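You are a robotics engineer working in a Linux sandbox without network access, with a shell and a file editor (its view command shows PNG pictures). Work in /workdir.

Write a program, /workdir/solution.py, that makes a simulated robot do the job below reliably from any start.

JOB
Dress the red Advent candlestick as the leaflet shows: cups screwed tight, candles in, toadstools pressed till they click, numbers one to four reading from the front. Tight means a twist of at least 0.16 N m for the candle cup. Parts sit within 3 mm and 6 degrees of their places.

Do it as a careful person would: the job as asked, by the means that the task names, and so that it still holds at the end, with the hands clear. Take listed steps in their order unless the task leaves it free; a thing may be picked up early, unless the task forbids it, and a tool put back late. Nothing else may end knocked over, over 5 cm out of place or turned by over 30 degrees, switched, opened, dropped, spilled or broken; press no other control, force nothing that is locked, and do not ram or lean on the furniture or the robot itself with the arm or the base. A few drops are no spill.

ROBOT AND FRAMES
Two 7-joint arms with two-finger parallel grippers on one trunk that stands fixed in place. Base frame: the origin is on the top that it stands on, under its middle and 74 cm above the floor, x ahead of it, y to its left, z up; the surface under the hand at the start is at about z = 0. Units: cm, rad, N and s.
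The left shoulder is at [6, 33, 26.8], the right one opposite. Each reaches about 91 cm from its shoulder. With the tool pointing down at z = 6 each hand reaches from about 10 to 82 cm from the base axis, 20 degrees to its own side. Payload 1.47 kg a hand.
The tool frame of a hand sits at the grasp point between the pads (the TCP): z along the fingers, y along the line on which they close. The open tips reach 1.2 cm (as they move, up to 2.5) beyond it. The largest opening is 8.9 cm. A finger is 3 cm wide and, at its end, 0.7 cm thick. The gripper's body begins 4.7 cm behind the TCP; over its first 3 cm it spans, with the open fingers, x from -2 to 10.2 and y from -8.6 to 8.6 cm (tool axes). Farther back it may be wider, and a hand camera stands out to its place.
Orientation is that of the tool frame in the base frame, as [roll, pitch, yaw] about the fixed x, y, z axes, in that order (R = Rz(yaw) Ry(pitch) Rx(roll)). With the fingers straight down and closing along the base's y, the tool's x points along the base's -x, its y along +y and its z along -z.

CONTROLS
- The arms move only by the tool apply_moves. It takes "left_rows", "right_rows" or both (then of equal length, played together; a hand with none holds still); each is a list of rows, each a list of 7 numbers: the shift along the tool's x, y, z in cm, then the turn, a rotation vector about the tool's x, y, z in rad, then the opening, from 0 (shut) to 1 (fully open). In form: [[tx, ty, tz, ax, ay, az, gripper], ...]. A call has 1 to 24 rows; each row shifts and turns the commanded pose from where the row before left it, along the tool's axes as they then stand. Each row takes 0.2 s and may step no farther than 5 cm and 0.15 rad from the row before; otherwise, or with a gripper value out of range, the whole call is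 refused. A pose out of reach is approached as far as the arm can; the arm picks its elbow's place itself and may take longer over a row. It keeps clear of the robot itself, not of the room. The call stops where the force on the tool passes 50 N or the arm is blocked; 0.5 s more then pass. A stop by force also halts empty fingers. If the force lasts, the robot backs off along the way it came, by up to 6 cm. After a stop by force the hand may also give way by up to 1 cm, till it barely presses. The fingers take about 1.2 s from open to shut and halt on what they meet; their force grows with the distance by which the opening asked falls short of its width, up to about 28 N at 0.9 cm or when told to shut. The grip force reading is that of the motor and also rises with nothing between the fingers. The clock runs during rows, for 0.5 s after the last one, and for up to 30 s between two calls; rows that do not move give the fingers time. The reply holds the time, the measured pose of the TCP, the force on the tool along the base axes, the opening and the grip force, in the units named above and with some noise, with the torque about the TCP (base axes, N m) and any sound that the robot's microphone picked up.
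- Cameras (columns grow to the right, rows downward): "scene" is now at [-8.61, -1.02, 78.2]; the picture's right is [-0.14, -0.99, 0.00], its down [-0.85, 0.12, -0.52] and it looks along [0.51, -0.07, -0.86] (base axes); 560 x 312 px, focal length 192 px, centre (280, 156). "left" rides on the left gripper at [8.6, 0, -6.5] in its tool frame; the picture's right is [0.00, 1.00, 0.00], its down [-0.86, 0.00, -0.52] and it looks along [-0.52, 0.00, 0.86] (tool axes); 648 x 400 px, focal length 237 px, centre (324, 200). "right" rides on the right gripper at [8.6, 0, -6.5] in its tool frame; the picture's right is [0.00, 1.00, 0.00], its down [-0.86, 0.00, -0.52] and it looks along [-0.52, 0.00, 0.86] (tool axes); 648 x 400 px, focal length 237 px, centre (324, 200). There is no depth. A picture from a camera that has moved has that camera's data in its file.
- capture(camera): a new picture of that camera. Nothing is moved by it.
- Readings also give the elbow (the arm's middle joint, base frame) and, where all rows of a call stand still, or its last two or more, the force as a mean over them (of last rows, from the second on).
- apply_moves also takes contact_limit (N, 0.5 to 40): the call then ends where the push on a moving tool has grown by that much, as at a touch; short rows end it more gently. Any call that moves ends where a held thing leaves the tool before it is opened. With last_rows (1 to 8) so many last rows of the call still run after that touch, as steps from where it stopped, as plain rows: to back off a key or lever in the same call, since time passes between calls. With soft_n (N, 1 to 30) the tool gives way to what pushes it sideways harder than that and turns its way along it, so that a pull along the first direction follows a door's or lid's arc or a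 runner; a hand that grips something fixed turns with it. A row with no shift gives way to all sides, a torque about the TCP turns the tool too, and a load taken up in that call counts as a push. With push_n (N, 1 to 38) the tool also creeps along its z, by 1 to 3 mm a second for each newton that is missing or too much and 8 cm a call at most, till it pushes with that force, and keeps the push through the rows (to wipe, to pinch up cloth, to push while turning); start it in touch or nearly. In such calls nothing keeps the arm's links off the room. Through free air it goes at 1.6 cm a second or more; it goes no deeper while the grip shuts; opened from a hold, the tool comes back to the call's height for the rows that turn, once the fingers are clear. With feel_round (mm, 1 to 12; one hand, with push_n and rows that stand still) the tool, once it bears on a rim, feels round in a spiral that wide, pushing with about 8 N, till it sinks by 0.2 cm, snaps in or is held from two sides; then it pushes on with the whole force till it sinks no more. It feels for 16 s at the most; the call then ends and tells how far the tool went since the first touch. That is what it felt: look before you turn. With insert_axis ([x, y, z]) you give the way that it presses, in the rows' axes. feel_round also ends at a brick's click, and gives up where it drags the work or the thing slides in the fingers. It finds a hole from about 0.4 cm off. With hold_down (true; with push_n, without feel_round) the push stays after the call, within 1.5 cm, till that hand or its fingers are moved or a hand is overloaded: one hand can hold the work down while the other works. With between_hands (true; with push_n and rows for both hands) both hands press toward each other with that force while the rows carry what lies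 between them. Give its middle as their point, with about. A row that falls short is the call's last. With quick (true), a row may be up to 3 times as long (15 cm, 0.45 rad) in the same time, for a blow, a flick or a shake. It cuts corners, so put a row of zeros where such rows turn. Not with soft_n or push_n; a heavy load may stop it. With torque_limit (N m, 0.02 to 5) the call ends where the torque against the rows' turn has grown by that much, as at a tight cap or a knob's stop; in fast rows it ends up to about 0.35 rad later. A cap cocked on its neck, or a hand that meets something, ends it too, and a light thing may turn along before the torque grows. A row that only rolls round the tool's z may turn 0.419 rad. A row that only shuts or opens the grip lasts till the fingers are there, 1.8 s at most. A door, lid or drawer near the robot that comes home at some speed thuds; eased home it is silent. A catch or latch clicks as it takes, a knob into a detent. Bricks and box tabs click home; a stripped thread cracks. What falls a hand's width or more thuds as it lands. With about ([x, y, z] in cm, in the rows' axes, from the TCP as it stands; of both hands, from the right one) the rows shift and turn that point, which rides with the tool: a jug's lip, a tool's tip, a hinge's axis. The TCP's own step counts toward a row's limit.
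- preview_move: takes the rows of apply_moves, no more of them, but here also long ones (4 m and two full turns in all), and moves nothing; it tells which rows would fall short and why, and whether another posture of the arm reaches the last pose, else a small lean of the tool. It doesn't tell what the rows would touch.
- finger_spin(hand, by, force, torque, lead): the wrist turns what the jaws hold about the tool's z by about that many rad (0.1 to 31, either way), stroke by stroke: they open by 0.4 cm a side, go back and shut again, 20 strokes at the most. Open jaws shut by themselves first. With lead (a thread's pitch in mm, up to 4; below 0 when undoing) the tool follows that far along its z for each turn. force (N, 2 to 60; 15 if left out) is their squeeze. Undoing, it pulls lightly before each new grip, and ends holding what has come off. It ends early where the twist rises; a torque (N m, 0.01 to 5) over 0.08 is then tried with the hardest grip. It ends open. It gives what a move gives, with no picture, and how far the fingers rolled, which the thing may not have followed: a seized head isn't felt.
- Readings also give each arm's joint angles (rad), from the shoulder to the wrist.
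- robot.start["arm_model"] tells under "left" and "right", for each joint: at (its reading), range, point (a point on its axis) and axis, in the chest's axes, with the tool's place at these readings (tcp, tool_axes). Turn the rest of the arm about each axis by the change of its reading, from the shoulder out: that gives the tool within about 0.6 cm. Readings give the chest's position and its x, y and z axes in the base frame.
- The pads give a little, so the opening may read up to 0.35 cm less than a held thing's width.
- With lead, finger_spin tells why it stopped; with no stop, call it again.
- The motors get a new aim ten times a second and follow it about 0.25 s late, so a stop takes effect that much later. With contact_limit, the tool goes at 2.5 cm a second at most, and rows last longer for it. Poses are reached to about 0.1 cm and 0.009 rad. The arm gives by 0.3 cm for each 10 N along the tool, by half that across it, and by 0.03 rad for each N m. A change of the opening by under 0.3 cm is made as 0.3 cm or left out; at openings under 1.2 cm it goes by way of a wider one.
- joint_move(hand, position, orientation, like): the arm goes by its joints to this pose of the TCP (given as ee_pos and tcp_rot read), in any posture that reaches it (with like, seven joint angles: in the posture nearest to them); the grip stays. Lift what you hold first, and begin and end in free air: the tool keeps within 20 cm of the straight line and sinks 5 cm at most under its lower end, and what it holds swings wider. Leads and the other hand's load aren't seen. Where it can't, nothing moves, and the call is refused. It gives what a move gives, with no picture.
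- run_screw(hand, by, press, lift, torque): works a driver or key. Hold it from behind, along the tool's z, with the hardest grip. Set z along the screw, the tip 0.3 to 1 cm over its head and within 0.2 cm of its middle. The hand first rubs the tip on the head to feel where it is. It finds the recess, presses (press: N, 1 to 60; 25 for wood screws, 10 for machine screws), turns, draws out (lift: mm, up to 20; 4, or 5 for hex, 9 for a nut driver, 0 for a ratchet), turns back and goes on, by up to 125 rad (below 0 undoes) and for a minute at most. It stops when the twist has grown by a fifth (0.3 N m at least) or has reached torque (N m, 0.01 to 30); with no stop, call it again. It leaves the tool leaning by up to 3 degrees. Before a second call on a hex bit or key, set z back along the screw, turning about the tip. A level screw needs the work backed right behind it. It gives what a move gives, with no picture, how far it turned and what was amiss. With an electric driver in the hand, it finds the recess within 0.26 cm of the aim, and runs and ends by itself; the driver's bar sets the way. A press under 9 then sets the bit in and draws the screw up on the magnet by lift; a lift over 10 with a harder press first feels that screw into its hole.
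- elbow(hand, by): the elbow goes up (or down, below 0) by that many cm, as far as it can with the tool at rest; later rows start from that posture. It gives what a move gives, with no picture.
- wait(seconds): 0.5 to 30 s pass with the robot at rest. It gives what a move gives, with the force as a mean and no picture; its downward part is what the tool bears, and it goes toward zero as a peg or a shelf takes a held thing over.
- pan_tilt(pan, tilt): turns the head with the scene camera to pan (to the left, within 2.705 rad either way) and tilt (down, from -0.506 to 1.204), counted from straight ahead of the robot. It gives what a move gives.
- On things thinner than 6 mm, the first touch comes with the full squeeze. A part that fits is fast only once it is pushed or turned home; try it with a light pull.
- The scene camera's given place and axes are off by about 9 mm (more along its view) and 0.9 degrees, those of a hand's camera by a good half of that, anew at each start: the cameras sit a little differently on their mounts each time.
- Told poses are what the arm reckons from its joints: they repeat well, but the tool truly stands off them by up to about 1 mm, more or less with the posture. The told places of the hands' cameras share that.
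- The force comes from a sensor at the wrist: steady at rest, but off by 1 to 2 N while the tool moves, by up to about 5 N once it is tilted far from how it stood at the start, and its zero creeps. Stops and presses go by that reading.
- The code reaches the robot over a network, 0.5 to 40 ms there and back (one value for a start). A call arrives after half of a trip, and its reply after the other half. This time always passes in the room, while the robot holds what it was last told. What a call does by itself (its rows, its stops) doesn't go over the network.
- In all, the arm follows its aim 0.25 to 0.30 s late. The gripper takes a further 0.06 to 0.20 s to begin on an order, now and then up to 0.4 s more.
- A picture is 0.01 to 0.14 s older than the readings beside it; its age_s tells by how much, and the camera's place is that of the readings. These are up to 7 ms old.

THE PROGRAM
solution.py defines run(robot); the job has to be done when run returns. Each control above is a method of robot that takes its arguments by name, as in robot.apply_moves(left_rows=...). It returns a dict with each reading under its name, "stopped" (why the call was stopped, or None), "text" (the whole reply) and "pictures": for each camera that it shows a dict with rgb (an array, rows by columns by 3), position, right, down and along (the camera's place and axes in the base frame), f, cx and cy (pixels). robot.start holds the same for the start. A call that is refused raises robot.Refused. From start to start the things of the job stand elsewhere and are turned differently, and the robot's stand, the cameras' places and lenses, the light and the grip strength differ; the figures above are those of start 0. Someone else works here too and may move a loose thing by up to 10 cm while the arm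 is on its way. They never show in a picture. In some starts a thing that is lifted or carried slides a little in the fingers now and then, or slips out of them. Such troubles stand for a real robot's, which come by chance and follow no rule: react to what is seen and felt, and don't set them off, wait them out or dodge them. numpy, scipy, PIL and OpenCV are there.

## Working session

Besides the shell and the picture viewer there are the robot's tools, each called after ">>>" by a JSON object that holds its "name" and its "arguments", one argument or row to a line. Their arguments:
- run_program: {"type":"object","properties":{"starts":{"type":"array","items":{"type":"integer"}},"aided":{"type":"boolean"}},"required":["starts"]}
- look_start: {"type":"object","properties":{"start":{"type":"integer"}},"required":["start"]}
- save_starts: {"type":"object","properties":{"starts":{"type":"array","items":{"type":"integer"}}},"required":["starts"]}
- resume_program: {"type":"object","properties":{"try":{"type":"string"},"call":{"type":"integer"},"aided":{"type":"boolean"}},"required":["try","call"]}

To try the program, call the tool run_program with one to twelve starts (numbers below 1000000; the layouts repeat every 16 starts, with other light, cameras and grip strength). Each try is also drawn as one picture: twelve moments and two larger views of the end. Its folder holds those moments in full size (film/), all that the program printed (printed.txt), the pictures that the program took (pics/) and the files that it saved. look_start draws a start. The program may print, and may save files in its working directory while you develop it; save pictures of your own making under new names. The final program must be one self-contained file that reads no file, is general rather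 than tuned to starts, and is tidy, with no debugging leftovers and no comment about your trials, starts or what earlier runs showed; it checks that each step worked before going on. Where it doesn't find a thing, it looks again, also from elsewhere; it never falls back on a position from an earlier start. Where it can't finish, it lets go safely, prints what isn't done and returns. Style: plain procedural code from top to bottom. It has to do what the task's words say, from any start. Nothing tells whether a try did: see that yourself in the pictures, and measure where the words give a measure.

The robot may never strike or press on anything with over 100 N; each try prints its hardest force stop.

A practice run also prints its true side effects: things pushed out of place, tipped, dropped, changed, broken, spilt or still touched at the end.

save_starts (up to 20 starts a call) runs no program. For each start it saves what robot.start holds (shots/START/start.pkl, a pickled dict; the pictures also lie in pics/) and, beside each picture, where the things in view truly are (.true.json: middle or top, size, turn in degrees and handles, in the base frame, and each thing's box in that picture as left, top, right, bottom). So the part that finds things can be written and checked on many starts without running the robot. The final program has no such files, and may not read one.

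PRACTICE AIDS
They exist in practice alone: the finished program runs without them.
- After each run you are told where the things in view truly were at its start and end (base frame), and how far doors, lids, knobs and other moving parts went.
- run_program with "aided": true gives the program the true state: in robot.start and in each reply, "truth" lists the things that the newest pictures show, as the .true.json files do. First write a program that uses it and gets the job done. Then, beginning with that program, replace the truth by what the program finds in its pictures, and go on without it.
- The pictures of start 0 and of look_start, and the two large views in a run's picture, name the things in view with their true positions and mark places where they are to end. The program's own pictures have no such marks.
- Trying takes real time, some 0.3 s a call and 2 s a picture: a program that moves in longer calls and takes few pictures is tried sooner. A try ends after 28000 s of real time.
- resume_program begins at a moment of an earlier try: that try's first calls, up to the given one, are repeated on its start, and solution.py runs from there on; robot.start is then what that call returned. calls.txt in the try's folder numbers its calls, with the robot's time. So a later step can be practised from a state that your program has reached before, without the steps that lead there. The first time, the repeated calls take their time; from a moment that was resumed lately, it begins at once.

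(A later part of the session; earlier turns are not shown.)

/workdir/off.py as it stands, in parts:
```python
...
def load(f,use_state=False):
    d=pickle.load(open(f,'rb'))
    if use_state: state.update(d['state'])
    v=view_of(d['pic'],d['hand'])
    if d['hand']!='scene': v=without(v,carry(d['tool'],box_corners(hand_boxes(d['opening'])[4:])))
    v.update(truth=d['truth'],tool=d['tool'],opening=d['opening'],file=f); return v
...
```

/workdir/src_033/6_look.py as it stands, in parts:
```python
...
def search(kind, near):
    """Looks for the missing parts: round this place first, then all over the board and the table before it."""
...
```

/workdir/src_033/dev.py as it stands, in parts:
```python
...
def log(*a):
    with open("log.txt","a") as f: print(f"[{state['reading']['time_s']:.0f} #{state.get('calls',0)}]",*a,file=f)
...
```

>>> {"name": "run_program", "arguments": {
  "starts": [34,35,41,43,55,58],
  "aided": true
}}

```text
start 34: the program ran to its end; ended at 1345 s after 706 calls; force stops 0; side effects: none; picture: runs/034_start34/film.png
truly, at the start (base frame, cm): candle trough middle [19.9, 0.2, 3.1], turned -101.0 degrees; advent candle middle [39.2, 30.0, 6.9], turned -90.0 degrees; advent candle middle [39.2, 38.5, 6.9], turned -90.0 degrees; advent candle middle [46.7, 30.0, 6.9], turned -90.0 degrees; advent candle middle [46.7, 38.5, 6.9], turned -90.0 degrees; number one sign middle [31.4, -29.5, 4.2], turned -90.0 degrees; number two sign middle [23.9, -21.0, 4.2], turned -90.0 degrees; number three sign middle [23.9, -29.5, 4.2], turned -90.0 degrees; number four sign middle [31.4, -21.0, 4.2], turned -90.0 degrees; candle cup middle [23.7, 30.0, 2.8], turned -90.0 degrees; candle cup middle [23.7, 38.5, 2.8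], turned -90.0 degrees; candle cup middle [31.2, 30.0, 2.8], turned -90.0 degrees; candle cup middle [30.5, 36.9, 2.8], turned -95.0 degrees; wooden toadstool middle [39.9, -18.0, 3.6], turned -90.0 degrees; wooden toadstool middle [39.9, -25.0, 3.6], turned -90.0 degrees; wooden toadstool middle [39.9, -32.0, 3.6], turned -90.0 degrees
truly, at the end (base frame, cm): candle trough middle [19.8, 0.2, 3.1], turned -101.0 degrees; advent candle middle [24.2, 12.2, 11.7], turned -150.0 degrees; advent candle middle [19.5, -12.5, 11.7], turned 89.0 degrees; advent candle middle [22.6, 4.0, 11.7], turned -148.0 degrees; advent candle middle [21.0, -4.3, 11.7], turned -176.0 degrees; number one sign middle [31.4, -29.5, 4.2], turned -90.0 degrees; number two sign middle [23.9, -21.0, 4.2], turned -90.0 degrees; number three sign middle [23.9, -29.5, 4.2], turned -90.0 degrees; number four sign middle [31.4, -21.0, 4.2], turned -90.0 degrees; candle cup middle [24.1, 12.2, 6.0], turned -78.0 degrees; candle cup middle [21.0, -4.3, 6.0], turned -172.0 degrees; candle cup middle [22.6, 4.0, 6.0], turned -106.0 degrees; candle cup middle [19.4, -12.5, 6.0], turned 158.0 degrees; wooden toadstool middle [39.9, -18.0, 3.6], turned -90.0 degrees; wooden toadstool middle [39.9, -25.0, 3.6], turned -90.0 degrees; wooden toadstool middle [39.9, -32.0, 3.6], turned -90.0 degrees
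Not done: toadstool, toadstool, toadstool, number one, number two, number three, number four

start 35: the program ran to its end; ended at 1481 s after 941 calls; force stops 0; side effects: none; picture: runs/034_start35/film.png
truly, at the start (base frame, cm): candle trough middle [20.7, -7.2, 3.1], turned -75.0 degrees; advent candle middle [39.9, 20.7, 6.9], turned -92.0 degrees; advent candle middle [40.1, 29.2, 6.9], turned -92.0 degrees; advent candle middle [47.4, 20.5, 6.9], turned -92.0 degrees; advent candle middle [47.6, 29.0, 6.9], turned -92.0 degrees; number one sign middle [30.0, -38.5, 4.2], turned -92.0 degrees; number two sign middle [22.8, -29.8, 4.2], turned -92.0 degrees; number three sign middle [22.5, -38.2, 4.2], turned -92.0 degrees; number four sign middle [30.3, -30.0, 4.2], turned -92.0 degrees; candle cup middle [24.4, 21.2, 2.8], turned -92.0 degrees; candle cup middle [25.9, 31.2, 2.8], turned 0.0 degrees; candle cup middle [31.3, 19.2, 2.8], turned 148.0 degrees; candle cup middle [32.1, 29.5, 2.8], turned -92.0 degrees; wooden toadstool middle [38.8, -27.3, 3.6], turned -92.0 degrees; wooden toadstool middle [38.6, -34.3, 3.6], turned -92.0 degrees; wooden toadstool middle [38.4, -41.3, 3.6], turned -92.0 degrees
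truly, at the end (base frame, cm): candle trough middle [20.6, -7.1, 3.1], turned -76.0 degrees; advent candle middle [19.4, 5.6, 11.7], turned -143.0 degrees; advent candle middle [25.7, -18.8, 11.7], turned -174.0 degrees; advent candle middle [21.5, -2.5, 11.7], turned -146.0 degrees; advent candle middle [23.6, -10.6, 11.7], turned -152.0 degrees; number one sign middle [30.0, -38.5, 4.2], turned -92.0 degrees; number two sign middle [22.8, -29.7, 4.2], turned -92.0 degrees; number three sign middle [22.5, -38.2, 4.2], turned -92.0 degrees; number four sign middle [30.3, -30.0, 4.2], turned -92.0 degrees; candle cup middle [21.5, -2.5, 6.0], turned -121.0 degrees; candle cup middle [23.6, -10.6, 6.0], turned -52.0 degrees; candle cup middle [19.4, 5.6, 6.0], turned 122.0 degrees; candle cup middle [25.7, -18.8, 6.0], turned 164.0 degrees; wooden toadstool middle [38.8, -27.3, 3.6], turned -92.0 degrees; wooden toadstool middle [38.6, -34.2, 3.6], turned -92.0 degrees; wooden toadstool middle [38.4, -41.2, 3.6], turned -92.0 degrees
Not done: toadstool, toadstool, toadstool, number one, number two, number three, number four

start 41: the program ran to its end; ended at 1678 s after 912 calls; force stops 0; side effects: none; picture: runs/034_start41/film.png
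truly, at the start (base frame, cm): candle trough middle [26.8, 6.2, 2.9], turned 152.0 degrees; advent candle middle [39.3, 30.8, 6.9], turned -89.0 degrees; advent candle middle [39.1, 39.3, 6.9], turned -89.0 degrees; advent candle middle [46.8, 31.0, 6.9], turned -89.0 degrees; advent candle middle [46.6, 39.5, 6.9], turned -89.0 degrees; number one sign middle [32.6, -28.8, 4.2], turned -89.0 degrees; number two sign middle [24.9, -20.5, 4.2], turned -89.0 degrees; number three sign middle [25.1, -29.0, 4.2], turned -89.0 degrees; number four sign middle [32.4, -20.3, 4.2], turned -89.0 degrees; candle cup middle [23.3, 29.1, 2.8], turned 149.0 degrees; candle cup middle [22.4, 37.5, 2.8], turned 3.0 degrees; candle cup middle [31.3, 30.7, 2.8], turned -89.0 degrees; candle cup middle [32.2, 37.3, 2.8], turned 77.0 degrees; wooden toadstool middle [40.8, -17.1, 3.6], turned -89.0 degrees; wooden toadstool middle [41.0, -24.1, 3.6], turned -89.0 degrees; wooden toadstool middle [38.4, -30.8, 2.4], turned -93.0 degrees
truly, at the end (base frame, cm): candle trough middle [26.8, 6.4, 2.9], turned 153.0 degrees; advent candle middle [37.0, -1.2, 11.7], turned -115.0 degrees; advent candle middle [29.5, 2.6, 11.6], turned -161.0 degrees; advent candle middle [49.4, 31.8, 7.6], turned -83.0 degrees; advent candle middle [22.0, 6.6, 11.5], turned -153.0 degrees; number one sign middle [32.6, -28.8, 4.2], turned -89.0 degrees; number two sign middle [24.9, -20.5, 4.2], turned -89.0 degrees; number three sign middle [25.1, -29.0, 4.2], turned -89.0 degrees; number four sign middle [32.4, -20.3, 4.2], turned -89.0 degrees; candle cup middle [37.0, -1.2, 6.0], turned 128.0 degrees; candle cup middle [22.1, 6.5, 5.8], turned -63.0 degrees; candle cup middle [29.5, 2.7, 5.9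], turned -110.0 degrees; candle cup middle [14.6, 10.4, 5.8], turned 26.0 degrees; wooden toadstool middle [40.8, -17.1, 3.6], turned -89.0 degrees; wooden toadstool middle [41.0, -24.1, 3.6], turned -89.0 degrees; wooden toadstool middle [36.5, -31.0, 2.4], turned 179.0 degrees
FAILED candle no candle is to be found
Not done: toadstool, toadstool, toadstool, number one, number two, number three, number four

start 43: the program ran to its end; ended at 1603 s after 877 calls; force stops 0; side effects: none; picture: runs/034_start43/film.png
truly, at the start (base frame, cm): candle trough middle [26.0, -3.9, 2.9], turned 163.0 degrees; advent candle middle [40.0, 28.5, 6.9], turned -90.0 degrees; advent candle middle [40.0, 37.0, 6.9], turned -90.0 degrees; advent candle middle [47.5, 28.5, 6.9], turned -90.0 degrees; advent candle middle [47.5, 37.0, 6.9], turned -90.0 degrees; number one sign middle [32.0, -31.0, 4.2], turned -90.0 degrees; number two sign middle [24.5, -22.5, 4.2], turned -90.0 degrees; number three sign middle [24.5, -31.0, 4.2], turned -90.0 degrees; number four sign middle [32.0, -22.5, 4.2], turned -90.0 degrees; candle cup middle [24.5, 28.5, 2.8], turned -90.0 degrees; candle cup middle [25.7, 35.4, 2.8], turned 148.0 degrees; candle cup middle [33.6, 28.4, 2.8], turned -130.0 degrees; candle cup middle [33.8, 35.9, 2.8], turned 100.0 degrees; wooden toadstool middle [40.5, -19.5, 3.6], turned -90.0 degrees; wooden toadstool middle [38.5, -22.1, 2.4], turned 114.0 degrees; wooden toadstool middle [40.5, -33.5, 3.6], turned -90.0 degrees
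truly, at the end (base frame, cm): candle trough middle [26.0, -3.8, 2.9], turned 163.0 degrees; advent candle middle [37.3, -9.5, 11.7], turned -145.0 degrees; advent candle middle [55.3, 9.3, 1.1], turned -1.0 degrees; advent candle middle [29.3, -7.0, 11.6], turned -157.0 degrees; advent candle middle [21.3, -4.5, 11.5], turned -152.0 degrees; number one sign middle [32.0, -31.0, 4.2], turned -90.0 degrees; number two sign middle [24.5, -22.5, 4.2], turned -90.0 degrees; number three sign middle [24.5, -31.0, 4.2], turned -90.0 degrees; number four sign middle [32.0, -22.5, 4.2], turned -90.0 degrees; candle cup middle [37.4, -9.5, 6.0], turned -116.0 degrees; candle cup middle [29.3, -7.0, 5.9], turned 93.0 degrees; candle cup middle [13.3, -2.0, 5.8], turned -49.0 degrees; candle cup middle [21.3, -4.5, 5.8], turned -1.0 degrees; wooden toadstool middle [40.5, -19.5, 3.6], turned -90.0 degrees; wooden toadstool middle [38.5, -22.1, 2.4], turned 114.0 degrees; wooden toadstool middle [40.5, -33.5, 3.6], turned -90.0 degrees
FAILED candle no candle is to be found
Not done: toadstool, toadstool, toadstool, number one, number two, number three, number four

start 55: the program ran to its end; ended at 1183 s after 585 calls; force stops 0; side effects: none; picture: runs/034_start55/film.png
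truly, at the start (base frame, cm): candle trough middle [31.8, 0.3, 3.1], turned -20.0 degrees; advent candle middle [39.9, 30.8, 6.9], turned -91.0 degrees; advent candle middle [40.1, 39.3, 6.9], turned -91.0 degrees; advent candle middle [47.4, 30.7, 6.9], turned -91.0 degrees; advent candle middle [47.6, 39.2, 6.9], turned -91.0 degrees; number one sign middle [30.9, -28.5, 4.2], turned -91.0 degrees; number two sign middle [23.6, -19.9, 4.2], turned -91.0 degrees; number three sign middle [23.4, -28.4, 4.2], turned -91.0 degrees; number four sign middle [31.1, -20.0, 4.2], turned -91.0 degrees; candle cup middle [24.4, 31.1, 2.8], turned -91.0 degrees; candle cup middle [24.6, 39.6, 2.8], turned -91.0 degrees; candle cup middle [33.6, 29.3, 2.8], turned 33.0 degrees; candle cup middle [31.6, 38.4, 2.8], turned -158.0 degrees; wooden toadstool middle [39.6, -17.2, 3.6], turned -91.0 degrees; wooden toadstool middle [39.5, -24.2, 3.6], turned -91.0 degrees; wooden toadstool middle [39.4, -31.2, 3.6], turned -91.0 degrees
truly, at the end (base frame, cm): candle trough middle [31.8, 0.3, 3.1], turned -19.0 degrees; advent candle middle [44.4, -2.0, 11.7], turned -156.0 degrees; advent candle middle [36.4, 0.9, 11.7], turned 9.0 degrees; advent candle middle [20.6, 6.5, 11.7], turned -155.0 degrees; advent candle middle [28.6, 3.6, 11.7], turned -156.0 degrees; number one sign middle [30.9, -28.5, 4.2], turned -91.0 degrees; number two sign middle [23.6, -19.9, 4.2], turned -91.0 degrees; number three sign middle [23.4, -28.4, 4.2], turned -91.0 degrees; number four sign middle [31.0, -20.0, 4.2], turned -91.0 degrees; candle cup middle [20.6, 6.4, 6.0], turned -149.0 degrees; candle cup middle [36.5, 0.8, 6.0], turned -150.0 degrees; candle cup middle [28.5, 3.6,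 6.0], turned 124.0 degrees; candle cup middle [44.4, -2.0, 6.0], turned 69.0 degrees; wooden toadstool middle [39.6, -17.2, 3.6], turned -91.0 degrees; wooden toadstool middle [39.5, -24.2, 3.6], turned -91.0 degrees; wooden toadstool middle [39.4, -31.2, 3.6], turned -91.0 degrees
Not done: toadstool, toadstool, toadstool, number one, number two, number three, number four

start 58: the program ran to its end; ended at 2459 s after 1462 calls; force stops 0; side effects: none; picture: runs/034_start58/film.png
truly, at the start (base frame, cm): candle trough middle [32.5, 4.9, 3.1], turned -137.0 degrees; advent candle middle [39.7, 28.8, 6.9], turned -91.0 degrees; advent candle middle [39.8, 37.3, 6.9], turned -91.0 degrees; advent candle middle [47.2, 28.7, 6.9], turned -91.0 degrees; advent candle middle [47.3, 37.2, 6.9], turned -91.0 degrees; number one sign middle [31.1, -30.6, 4.2], turned -91.0 degrees; number two sign middle [23.7, -22.0, 4.2], turned -91.0 degrees; number three sign middle [23.6, -30.5, 4.2], turned -91.0 degrees; number four sign middle [31.2, -22.1, 4.2], turned -91.0 degrees; candle cup middle [24.2, 29.0, 2.8], turned -91.0 degrees; candle cup middle [24.3, 37.5, 2.8], turned -91.0 degrees; candle cup middle [31.7, 28.9, 2.8], turned -91.0 degrees; candle cup middle [31.8, 37.4, 2.8], turned -91.0 degrees; wooden toadstool middle [39.7, -19.2, 3.6], turned -91.0 degrees; wooden toadstool middle [39.7, -26.2, 3.6], turned -91.0 degrees; wooden toadstool middle [39.6, -33.2, 3.6], turned -91.0 degrees
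truly, at the end (base frame, cm): candle trough middle [32.4, 4.9, 3.1], turned -136.0 degrees; advent candle middle [40.8, 30.4, 7.8], turned -83.0 degrees; advent candle middle [39.9, 11.4, 5.2], turned -172.0 degrees; advent candle middle [42.9, 12.2, 11.7], turned -123.0 degrees; advent candle middle [30.7, 0.6, 11.7], turned -149.0 degrees; number one sign middle [31.1, -30.6, 4.2], turned -91.0 degrees; number two sign middle [23.7, -22.0, 4.2], turned -91.0 degrees; number three sign middle [23.6, -30.5, 4.2], turned -91.0 degrees; number four sign middle [31.2, -22.1, 4.2], turned -91.0 degrees; candle cup middle [36.8, 6.4, 6.0], turned -136.0 degrees; candle cup middle [24.7, -5.2, 6.0], turned -160.0 degrees; candle cup middle [42.9, 12.2, 6.0], turned -84.0 degrees; candle cup middle [30.7, 0.6, 6.0], turned -167.0 degrees; wooden toadstool middle [39.8, -19.2, 3.6], turned -91.0 degrees; wooden toadstool middle [39.7, -26.2, 3.6], turned -91.0 degrees; wooden toadstool middle [39.6, -33.2, 3.6], turned -91.0 degrees
FAILED candle too many surveys
FAILED candle no candle is to be found
Not done: toadstool, toadstool, toadstool, number one, number two, number three, number four
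```

```bash
cd /workdir; ./dl.sh 034_start34 034_start35 034_start41 034_start43 034_start55 034_start58 | grep -v '^cup' | cut -c1-700; grep -c 'leant on' runs/034_*/log.txt; echo; echo natural slips; grep -l 'left the' runs/*/log.txt | tr '\n' ' '
```

```text
== 034_start34
candle: l12(1.19) t0 DROP#259 inser-#259 put_d found l12(1.19) t0 sits+ 
candle: l12(1.19) t0 DROP#318 inser-#318 put_d found l10(1.19) t0 sits+ 
candle: l13(1.19) t0 DROP#380 inser-#380 put_d found0.90 l13(1.19) t0 sits+ 
candle: l2(-0.57) t90 DROP#455 inser-#455 put_d miss*7 found0.59 l4(-2.83) t90 put_d found0.90 r2(-0.18) t90 sits+
== 034_start35
candle: l11(1.19) t0 DROP#266 inser-#266 put_d found l11(1.19) t0 sits+ 
candle: l11(1.2) t0 DROP#329 inser-#329 put_d found l11(1.2) t0 sits+ 
candle: l12(1.19) t0 DROP#391 inser-#391 put_d found0.70 l12(1.19) t0 sits+ 
candle: l8(-1.9) t90 put_d miss found0.57 r2(-0.2) t90 DROP#540 inser-#540 put_d found0.90 r3(-2.72) t90 put_d found0.91 l3(-1.95) t90 put_d found0.90 r3(-1.94) t90 put_d found0.91 l8(-1.92) t90 put_d found0.92 r8(-1.87) t90 put_d found0.92 r2(1.08) t90 feel_+ sits+
== 034_start41
candle: l12(1.19) t0 DROP#273 inser-#273 put_d found0.63 l9(1.19) t0 sits+ 
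candle: l12(1.2) t0 DROP#343 inser-#343 put_d miss*7 found0.56 l13(1.19) t0 sits+ 
candle: l13(1.19) t0 DROP#534 inser-#534 put_d found0.56 l11(1.2) t0 sits+ 
candle: l2(-0.22) t31 pick-#592 miss*7 found0.50 l2(1.24) t31 pick-#752 miss*7 found0.49 l2(-0.3) t31 pick-#912 FAILED
== 034_start43
candle: l11(1.19) t0 DROP#255 inser-#255 put_d found0.55 l12(1.19) t0 sits+ 
candle: l12(1.19) t0 DROP#316 inser-#316 put_d found0.55 l10(1.19) t0 sits+ 
candle: l12(1.19) t0 DROP#378 inser-#378 put_d miss*5 found0.58 l12(1.19) t0 feel_+ sits+ 
candle: l2(1.23) t90 pick-#549 miss*5 found0.58 l2(1.26) t90 pick-#674 miss*5 found0.58 l3(-1.84) t90 pick-#788 found0.56 l2(-0.45) t90 pick-#819 miss*3 FAILED
== 034_start55
candle: l12(1.19) t0 DROP#271 inser-#271 put_d found0.87 l12(1.19) t0 sits+ 
candle: l13(1.19) t0 DROP#327 inser-#327 put_d found0.81 l13(1.19) t0 sits+ 
candle: l2(1.13) t90 DROP#387 inser-#387 put_d miss found0.68 l2(-0.15) t90 sits+ 
candle: l4(-1.94) t90 put_d found0.92 l2(1.11) t90 DROP#535 inser-#535 put_d found0.92 l2(1.11) t90 sits+
== 034_start58
candle: l12(1.19) t0 DROP#268 inser-#268 put_d miss*8 found0.50 l5(-2.69) t0 pick-#456 miss*7 l12(1.19) t0 sits+ 
candle: miss*8 found0.44 l1(-0.04) t0 pick-#796 miss*7 l12(1.19) t0 DROP#943 inser-#943 put_d FAILED 
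candle: miss*7 found0.41 l12(1.19) t0 DROP#1107 inser-#1107 put_d found0.41 l12(1.19) t0 sits+ 
candle: l6(-1.83) t21 pick-#1152 miss*7 found0.50 l2(-0.51) t21 pick-#1311 miss*8 FAILED
runs/034_start34/log.txt:0
runs/034_start35/log.txt:0
runs/034_start41/log.txt:0
runs/034_start43/log.txt:0
runs/034_start55/log.txt:0
runs/034_start58/log.txt:0

natural slips
runs/009_start14/log.txt runs/011_start20/log.txt runs/014_start47/log.txt runs/027_start37/log.txt runs/027_start97/log.txt runs/031_start11/log.txt runs/031_start2/log.txt runs/033_start110/log.txt runs/033_start111/log.txt runs/033_start112/log.txt 
```

```bash
cd /workdir && python - <<'P'
import glob,re
# natural slips: kind, position, whether harness drop
for f in sorted(glob.glob('runs/*/log.txt')):
    L=open(f).read().split('\n'); job=None
    for i,l in enumerate(L):
        if '=====' in l: job=l.split('=====')[1].strip()[:16]
        if 'left the' in l and not any('DROPPED' in x for x in L[i:i+4]):
            m=re.search(r'\{.*?\} (\[.*?\])',l)
            print(f.split('/')[1],job,m and m[1], 'thud' if 'thud' in ''.join(L[i:i+3]) else '')
P
```

```text
009_start14 None None 
011_start20 cup (-4.2, 2.0) [31.74  8.6  13.13] 
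014_start47 toadstool (8.4,  [11.04  3.12  8.32] 
027_start37 number three (4. [ 22.59 -17.17  18.07] thud
027_start97 number two (-4.2 [ 28.04 -14.01  16.71] thud
031_start11 cup (4.2, 2.0) [27.66 14.6   7.25] 
031_start11 cup (4.2, 2.0) [27.02 30.93  8.95] 
031_start2 cup (12.6, 2.0) [46.8  -6.31  7.34] 
033_start110 cup (12.6, 2.0) [31.96 28.3  12.86] 
033_start110 cup (12.6, 2.0) [31.85 29.12 14.35] 
033_start111 cup (12.6, 2.0) [31.07 37.09  8.11] 
033_start112 number one (-12. [ 36.24 -31.93  16.56] thud
```

```bash
cd /workdir && cat off.py; for s in 41 43 58; do echo "== $s"; grep 'DROPPED\|fitted pick\|FAILED' runs/034_start$s/log.txt | grep -v ' cup m' | cut -c1-220; done
```

```text
import glob,pickle,time,sys,os
for f in sorted(glob.glob('/workdir/src/[1-9]_*.py')): exec(open(f).read())
np.set_printoptions(precision=2,suppress=True,linewidth=200)
def load(f,use_state=False):
    d=pickle.load(open(f,'rb'))
    if use_state: state.update(d['state'])
    v=view_of(d['pic'],d['hand'])
    if d['hand']!='scene': v=without(v,carry(d['tool'],box_corners(hand_boxes(d['opening'])[4:])))
    v.update(truth=d['truth'],tool=d['tool'],opening=d['opening'],file=f); return v
def loads(run,pat,use_state=True): return [load(f,use_state) for f in sorted(glob.glob(f'/workdir/runs/{run}/*{pat}*.pkl'))]
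def reset(): state['mount']={k:np.eye(4) for k in ('left','right','scene')}
def kind_of(t): return {'candle cup':'cup','advent candle':'candle','wooden toadstool':'toadstool'}.get(t['name'],t['name'].replace(' sign',''))
def true_pose(t): return frame(t['centre'],[0,0,np.radians(t['yaw'])])@frame([0,0,-t['size'][2]/2])
def draw(view,items,sc=2,box=None,gamma=0.7):
    im=(255*(view['rgb']/255)**gamma).astype(np.uint8)[...,::-1].copy(); im[view['open']<.5]//=2; im[view['open']<.5]+=np.uint8([60,0,0])
    im=cv2.resize(im,None,fx=sc,fy=sc,interpolation=cv2.INTER_CUBIC)
    for it in items:
        p,_=outline(it[0],it[1],view)
        for q in project(view,p): cv2.circle(im,tuple(np.int32(np.round(((q+.5)*sc-.5)))),0 if sc<4 else 1,(255,255,0),-1)
    if box is not None:
        c=project(view,box[0]); im=cv2.getRectSubPix(im,(box[1]*sc,box[1]*sc),tuple(map(float,c*sc)))
    return np.ascontiguousarray(im[::-1,::-1]) if view['camera']!='scene' else im
def mont(out,ims,cols):
    H=max(i.shape[0] for i in ims); W=max(i.shape[1] for i in ims)
    ims=[cv2.copyMakeBorder(i,0,H-i.shape[0],0,W-i.shape[1],0) for i in ims]
    while len(ims)%cols: ims.append(np.zeros_like(ims[0]))
    cv2.imwrite(out,np.vstack([np.hstack(ims[i:i+cols]) for i in range(0,len(ims),cols)]))
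reset()
== 41
[744 #261]      fitted pick shot 30 candle m=0.75 [39.46 30.87  1.01] tilt=0.3 T:ent candle d=[-0.12  0.03 -0.08] tilt=0 yaw=-89.0 moved [0.05 0.03 0.03] 
[744 #261]      fitted pick shot 30 candle m=0.76 [39.42 30.86  0.95] tilt=0.4 T:ent candle d=[-0.08  0.05 -0.02] tilt=0 yaw=-89.0 moved [ 0.01  0.02 -0.03] 
[763 #273] DROPPED at [36.97 -1.21 21.53]
[800 #301]      fitted pick shot 35 candle m=0.90 [37.81  7.99  1.06] tilt=0.4 T:ent candle d=[-0.1   0.07 -0.13] tilt=0 yaw=-118.0 moved [ 0.14 -0.13  0.11] 
[800 #301]      fitted pick shot 35 candle m=0.81 [37.68  8.12  0.96] tilt=0.2 T:ent candle d=[ 0.   -0.03 -0.03] tilt=0 yaw=-118.0 moved [ 0.01 -0.    0.01] 
[839 #331]      fitted pick shot 38 candle m=0.67 [46.9  31.02  0.95] tilt=0.4 T:ent candle d=[-0.06 -0.03 -0.02] tilt=0 yaw=-89.0 moved [ 0.03  0.09 -0.  ] 
[839 #331]      fitted pick shot 38 candle m=0.66 [46.89 30.99  0.92] tilt=0.3 T:ent candle d=[-0.05  0.01  0.01] tilt=0 yaw=-89.0 moved [ 0.02  0.07 -0.02] 
[856 #343] DROPPED at [44.9  27.85 21.54]
[1069 #495]      fitted pick shot 71 candle m=0.72 [39.24 39.41  0.83] tilt=0.2 T:ent candle d=[-0.12 -0.01  0.1 ] tilt=0 yaw=-89.0 moved [ 0.07  0.07 -0.01] 
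[1069 #495]      fitted pick shot 71 candle m=0.77 [39.19 39.38  0.81] tilt=0.3 T:ent candle d=[-0.06  0.03  0.12] tilt=0 yaw=-89.0 moved [ 0.01  0.04 -0.02] 
[1107 #522]      fitted pick shot 74 candle m=0.64 [46.75 39.53  0.97] tilt=0.3 T:ent candle d=[-0.12 -0.02 -0.04] tilt=0 yaw=-89.0 moved [ 0.11 -0.    0.06] 
[1107 #522]      fitted pick shot 74 candle m=0.72 [46.68 39.54  0.91] tilt=0.2 T:ent candle d=[-0.07 -0.01  0.02] tilt=0 yaw=-89.0 moved [ 0.04  0.   -0.  ] 
[1127 #534] DROPPED at [31.08 18.57 21.5 ]
[1154 #556]      fitted pick shot 79 candle m=0.84 [36.96 26.    0.93] tilt=0.6 T:ent candle d=[-0.1  -0.02 -0.  ] tilt=0 yaw=-110.0 moved [ 0.1  -0.01  0.06] 
[1154 #556]      fitted pick shot 79 candle m=0.84 [36.87 26.02  0.89] tilt=0.4 T:ent candle d=[-0.03 -0.02  0.04] tilt=0 yaw=-110.0 moved [0.01 0.01 0.02] 
[1193 #580]      fitted pick shot 82 candle m=0.33 [19.27 49.23  1.03] tilt=91.4 T:ent candle d=[ 24.16 -17.45   6.81] tilt=31 yaw=-83.0 moved [0.1  0.09 0.07] 
[1193 #580]      fitted pick shot 82 candle m=0.51 [19.13 49.25  0.89] tilt=89.1 T:ent candle d=[ 24.3  -17.45   6.72] tilt=31 yaw=-83.0 moved [-0.05  0.1  -0.07] 
[1429 #743]      fitted pick shot 115 candle m=0.37 [43.21 49.57  0.94] tilt=92.8 T:ent candle d=[ 12.15 -17.59   7.05] tilt=31 yaw=-83.0 moved [0.17 0.   0.12] 
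[1429 #743]      fitted pick shot 115 candle m=0.47 [43.05 49.57  0.74] tilt=90.6 T:ent candle d=[ 12.31 -17.61   7.02] tilt=31 yaw=-83.0 moved [ 0.01  0.01 -0.08] 
[1658 #903]      fitted pick shot 148 candle m=0.41 [19.71 48.9   0.7 ] tilt=87.6 T:ent candle d=[ 23.73 -17.26   6.65] tilt=31 yaw=-83.0 moved [-0.33 -0.07 -0.16] 
[1658 #903]      fitted pick shot 148 candle m=0.46 [20.1  48.96  0.92] tilt=91.5 T:ent candle d=[ 23.34 -17.33   6.84] tilt=31 yaw=-83.0 moved [ 0.06 -0.01  0.05] 
[1678 #912] FAILED no candle is to be found
== 43
[719 #243]      fitted pick shot 30 candle m=0.83 [40.14 28.48  1.09] tilt=0.4 T:ent candle d=[-0.11  0.02 -0.16] tilt=0 yaw=-90.0 moved [ 0.17 -0.06  0.08] 
[719 #243]      fitted pick shot 30 candle m=0.76 [39.99 28.53  0.97] tilt=0.4 T:ent candle d=[ 0.04 -0.02 -0.04] tilt=0 yaw=-90.0 moved [ 0.02 -0.01 -0.03] 
[737 #255] DROPPED at [39.39 20.06 21.61]
[762 #277]      fitted pick shot 35 candle m=0.71 [40.01 28.58  1.03] tilt=0.3 T:ent candle d=[ 0.02 -0.06 -0.1 ] tilt=0 yaw=-98.0 moved [ 0.15 -0.04  0.08] 
[762 #277]      fitted pick shot 35 candle m=0.75 [39.86 28.61  0.94] tilt=0.4 T:ent candle d=[ 0.15 -0.07 -0.01] tilt=0 yaw=-98.0 moved [ 0.   -0.01 -0.01] 
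[795 #299]      fitted pick shot 38 candle m=0.59 [47.51 28.54  1.13] tilt=0.5 T:ent candle d=[ 0.03 -0.02 -0.2 ] tilt=0 yaw=-90.0 moved [0.04 0.04 0.11] 
[795 #299]      fitted pick shot 38 candle m=0.63 [47.49 28.53  1.03] tilt=0.4 T:ent candle d=[ 0.05 -0.02 -0.1 ] tilt=0 yaw=-90.0 moved [0.02 0.04 0.01] 
[820 #316] DROPPED at [32.89 -0.01 21.67]
[856 #344]      fitted pick shot 43 candle m=0.91 [37.92  9.72  1.18] tilt=0.5 T:ent candle d=[-0.17  0.06 -0.25] tilt=0 yaw=-124.0 moved [ 0.22 -0.21  0.13] 
[856 #344]      fitted pick shot 43 candle m=0.79 [37.69  9.92  1.06] tilt=0.3 T:ent candle d=[ 0.01 -0.08 -0.13] tilt=0 yaw=-124.0 moved [-0.01 -0.01  0.01] 
[888 #366]      fitted pick shot 46 candle m=0.67 [39.98 37.04  0.86] tilt=0.8 T:ent candle d=[ 0.1  -0.    0.07] tilt=0 yaw=-90.0 moved [0.01 0.   0.17] 
[888 #366]      fitted pick shot 46 candle m=0.74 [39.99 37.04  0.7 ] tilt=0.5 T:ent candle d=[ 0.05 -0.02  0.24] tilt=0 yaw=-90.0 moved [0.03 0.01 0.  ] 
[910 #378] DROPPED at [21.13 -4.44 21.32]
[1066 #492]      fitted pick shot 71 candle m=0.62 [47.51 37.02  1.01] tilt=0.1 T:ent candle d=[-0.01 -0.   -0.08] tilt=0 yaw=-90.0 moved [0.2  0.13 0.16] 
[1066 #492]      fitted pick shot 71 candle m=0.74 [47.32 36.91  0.86] tilt=0.8 T:ent candle d=[0.14 0.01 0.07] tilt=0 yaw=-90.0 moved [0.02 0.02 0.02] 
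[1134 #541]      fitted pick shot 74 candle m=0.37 [38.32 47.37  1.04] tilt=89.4 T:ent candle d=[ 22.95 -37.85  -0.01] tilt=90 yaw=-1.0 moved [0.06 0.24 0.01] 
[1134 #541]      fitted pick shot 74 candle m=0.51 [38.36 47.16  0.96] tilt=88.4 T:ent candle d=[ 22.9  -37.79  -0.03] tilt=90 yaw=-1.0 moved [ 0.11  0.04 -0.08] 
[1305 #664]      fitted pick shot 99 candle m=0.31 [46.9  47.36  0.99] tilt=88.1 T:ent candle d=[ 14.36 -37.84  -0.09] tilt=90 yaw=-1.0 moved [ 0.06  0.23 -0.07] 
[1305 #664]      fitted pick shot 99 candle m=0.51 [46.75 47.13  1.07] tilt=89.7 T:ent candle d=[ 14.52 -37.81  -0.  ] tilt=90 yaw=-1.0 moved [-0.09 -0.01  0.01] 
[1476 #788]      fitted pick shot 124 candle m=0.20 [46.21 47.06  1.07] tilt=89.0 T:ent candle d=[ 15.06 -37.94  -0.07] tilt=90 yaw=-1.0 moved [-0.14 -0.09  0.11] 
[1500 #808]      fitted pick shot 129 candle m=0.34 [20.49 47.01  1.05] tilt=93.6 T:ent candle d=[ 28.85 -37.7    0.42] tilt=90 yaw=-1.0 moved [-0.06  0.    0.12] 
[1500 #808]      fitted pick shot 129 candle m=0.51 [20.53 47.    0.92] tilt=90.3 T:ent candle d=[ 28.8  -37.72   0.21] tilt=90 yaw=-1.0 moved [-0.01 -0.   -0.  ] 
[1593 #874] FAILED no candle is to be found
== 58
[709 #252]      fitted pick shot 30 candle m=0.74 [39.8  28.83  0.97] tilt=0.3 T:ent candle d=[-0.08 -0.01 -0.04] tilt=0 yaw=-91.0 moved [0.02 0.19 0.02] 
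[709 #252]      fitted pick shot 30 candle m=0.68 [39.73 28.69  0.93] tilt=0.2 T:ent candle d=[-0.04  0.12  0.  ] tilt=0 yaw=-91.0 moved [-0.04  0.05 -0.02] 
[730 #268] DROPPED at [40.36 25.24 21.51]
[983 #442]      fitted pick shot 67 candle m=0.39 [40.64 17.    5.03] tilt=86.8 T:candle cup d=[ 0.48 -6.49  0.64] tilt=0 yaw=-136.0 moved [0.28 0.06 0.06] 
[983 #442]      fitted pick shot 67 candle m=0.48 [40.37 16.91  4.96] tilt=87.5 T:candle cup d=[ 0.7  -6.35  0.78] tilt=0 yaw=-136.0 moved [ 0.01 -0.02 -0.  ] 
[1197 #590]      fitted pick shot 96 candle m=0.57 [47.22 28.61  0.98] tilt=0.2 T:ent candle d=[-0.04  0.1  -0.05] tilt=0 yaw=-91.0 moved [0.   0.05 0.04] 
[1197 #590]      fitted pick shot 96 candle m=0.65 [47.15 28.6   0.96] tilt=0.5 T:ent candle d=[ 0.    0.11 -0.03] tilt=0 yaw=-91.0 moved [-0.07  0.04  0.02] 
[1472 #782]      fitted pick shot 135 candle m=0.53 [39.72 16.1   5.53] tilt=90.8 T:candle cup d=[ 1.41 -5.6   0.55] tilt=0 yaw=-136.0 moved [ 0.31  0.12 -0.03] 
[1472 #782]      fitted pick shot 135 candle m=0.42 [39.43 15.92  5.62] tilt=93.5 T:candle cup d=[ 1.7  -5.43  0.75] tilt=0 yaw=-136.0 moved [ 0.02 -0.06  0.06] 
[1686 #930]      fitted pick shot 164 candle m=0.60 [39.84 37.15  0.91] tilt=0.2 T:ent candle d=[-0.02  0.15  0.02] tilt=0 yaw=-91.0 moved [-0.04 -0.02  0.01] 
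[1686 #930]      fitted pick shot 164 candle m=0.73 [39.87 37.15  0.91] tilt=0.3 T:ent candle d=[-0.04  0.12  0.02] tilt=0 yaw=-91.0 moved [-0.01 -0.02  0.02] 
[1707 #943] DROPPED at [36.86  6.22 21.51]
[1711 #945] FAILED too many surveys
[1928 #1095]      fitted pick shot 197 candle m=0.61 [47.32 37.09  0.91] tilt=0.3 T:ent candle d=[-0.04  0.12  0.02] tilt=0 yaw=-91.0 moved [ 0.04 -0.03  0.03] 
[1928 #1095]      fitted pick shot 197 candle m=0.63 [47.27 37.1   0.92] tilt=0.5 T:ent candle d=[-0.01  0.1   0.01] tilt=0 yaw=-91.0 moved [-0.01 -0.02  0.04] 
[1946 #1107] DROPPED at [38.97 18.85 21.52]
[1973 #1129]      fitted pick shot 202 candle m=0.82 [43.8  28.05  0.83] tilt=0.2 T:ent candle d=[-0.1   0.13  0.1 ] tilt=0 yaw=-103.0 moved [ 0.13 -0.05 -0.01] 
[1973 #1129]      fitted pick shot 202 candle m=0.80 [43.7  28.05  0.81] tilt=0.9 T:ent candle d=[0.04 0.07 0.12] tilt=0 yaw=-103.0 moved [ 0.03 -0.06 -0.03] 
[2007 #1152]      fitted pick shot 205 candle m=0.25 [40.5  47.17  1.21] tilt=89.2 T:ent candle d=[ -5.87 -16.7    6.6 ] tilt=21 yaw=-84.0 moved [-0.2  -0.01 -0.14] 
[2219 #1302]      fitted pick shot 238 candle m=0.37 [22.65 47.55  1.28] tilt=90.0 T:ent candle d=[ 11.98 -17.09   6.62] tilt=21 yaw=-84.0 moved [-0.12  0.25 -0.13] 
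[2219 #1302]      fitted pick shot 238 candle m=0.44 [22.7  47.35  1.28] tilt=92.7 T:ent candle d=[ 11.94 -16.99   6.9 ] tilt=21 yaw=-84.0 moved [-0.06  0.05 -0.12] 
[2445 #1458] FAILED no candle is to be found
```

```bash
cd /workdir && python - <<'P'
import glob,pickle,cv2,numpy as np
ims=[]
for r in (41,43,58):
    fs=sorted(glob.glob(f'runs/034_start{r}/*pick*.pkl'))
    for f in fs[-2:]:
        d=pickle.load(open(f,'rb')); im=np.ascontiguousarray(d['pic']['rgb'][...,::-1]); cv2.putText(im,f[5:],(3,14),0,0.5,(0,255,255),1); ims.append(im)
cv2.imwrite('v/a.png',np.vstack([np.hstack(ims[i:i+2]) for i in (0,2,4)]))
P
```

```text
(no output)
```

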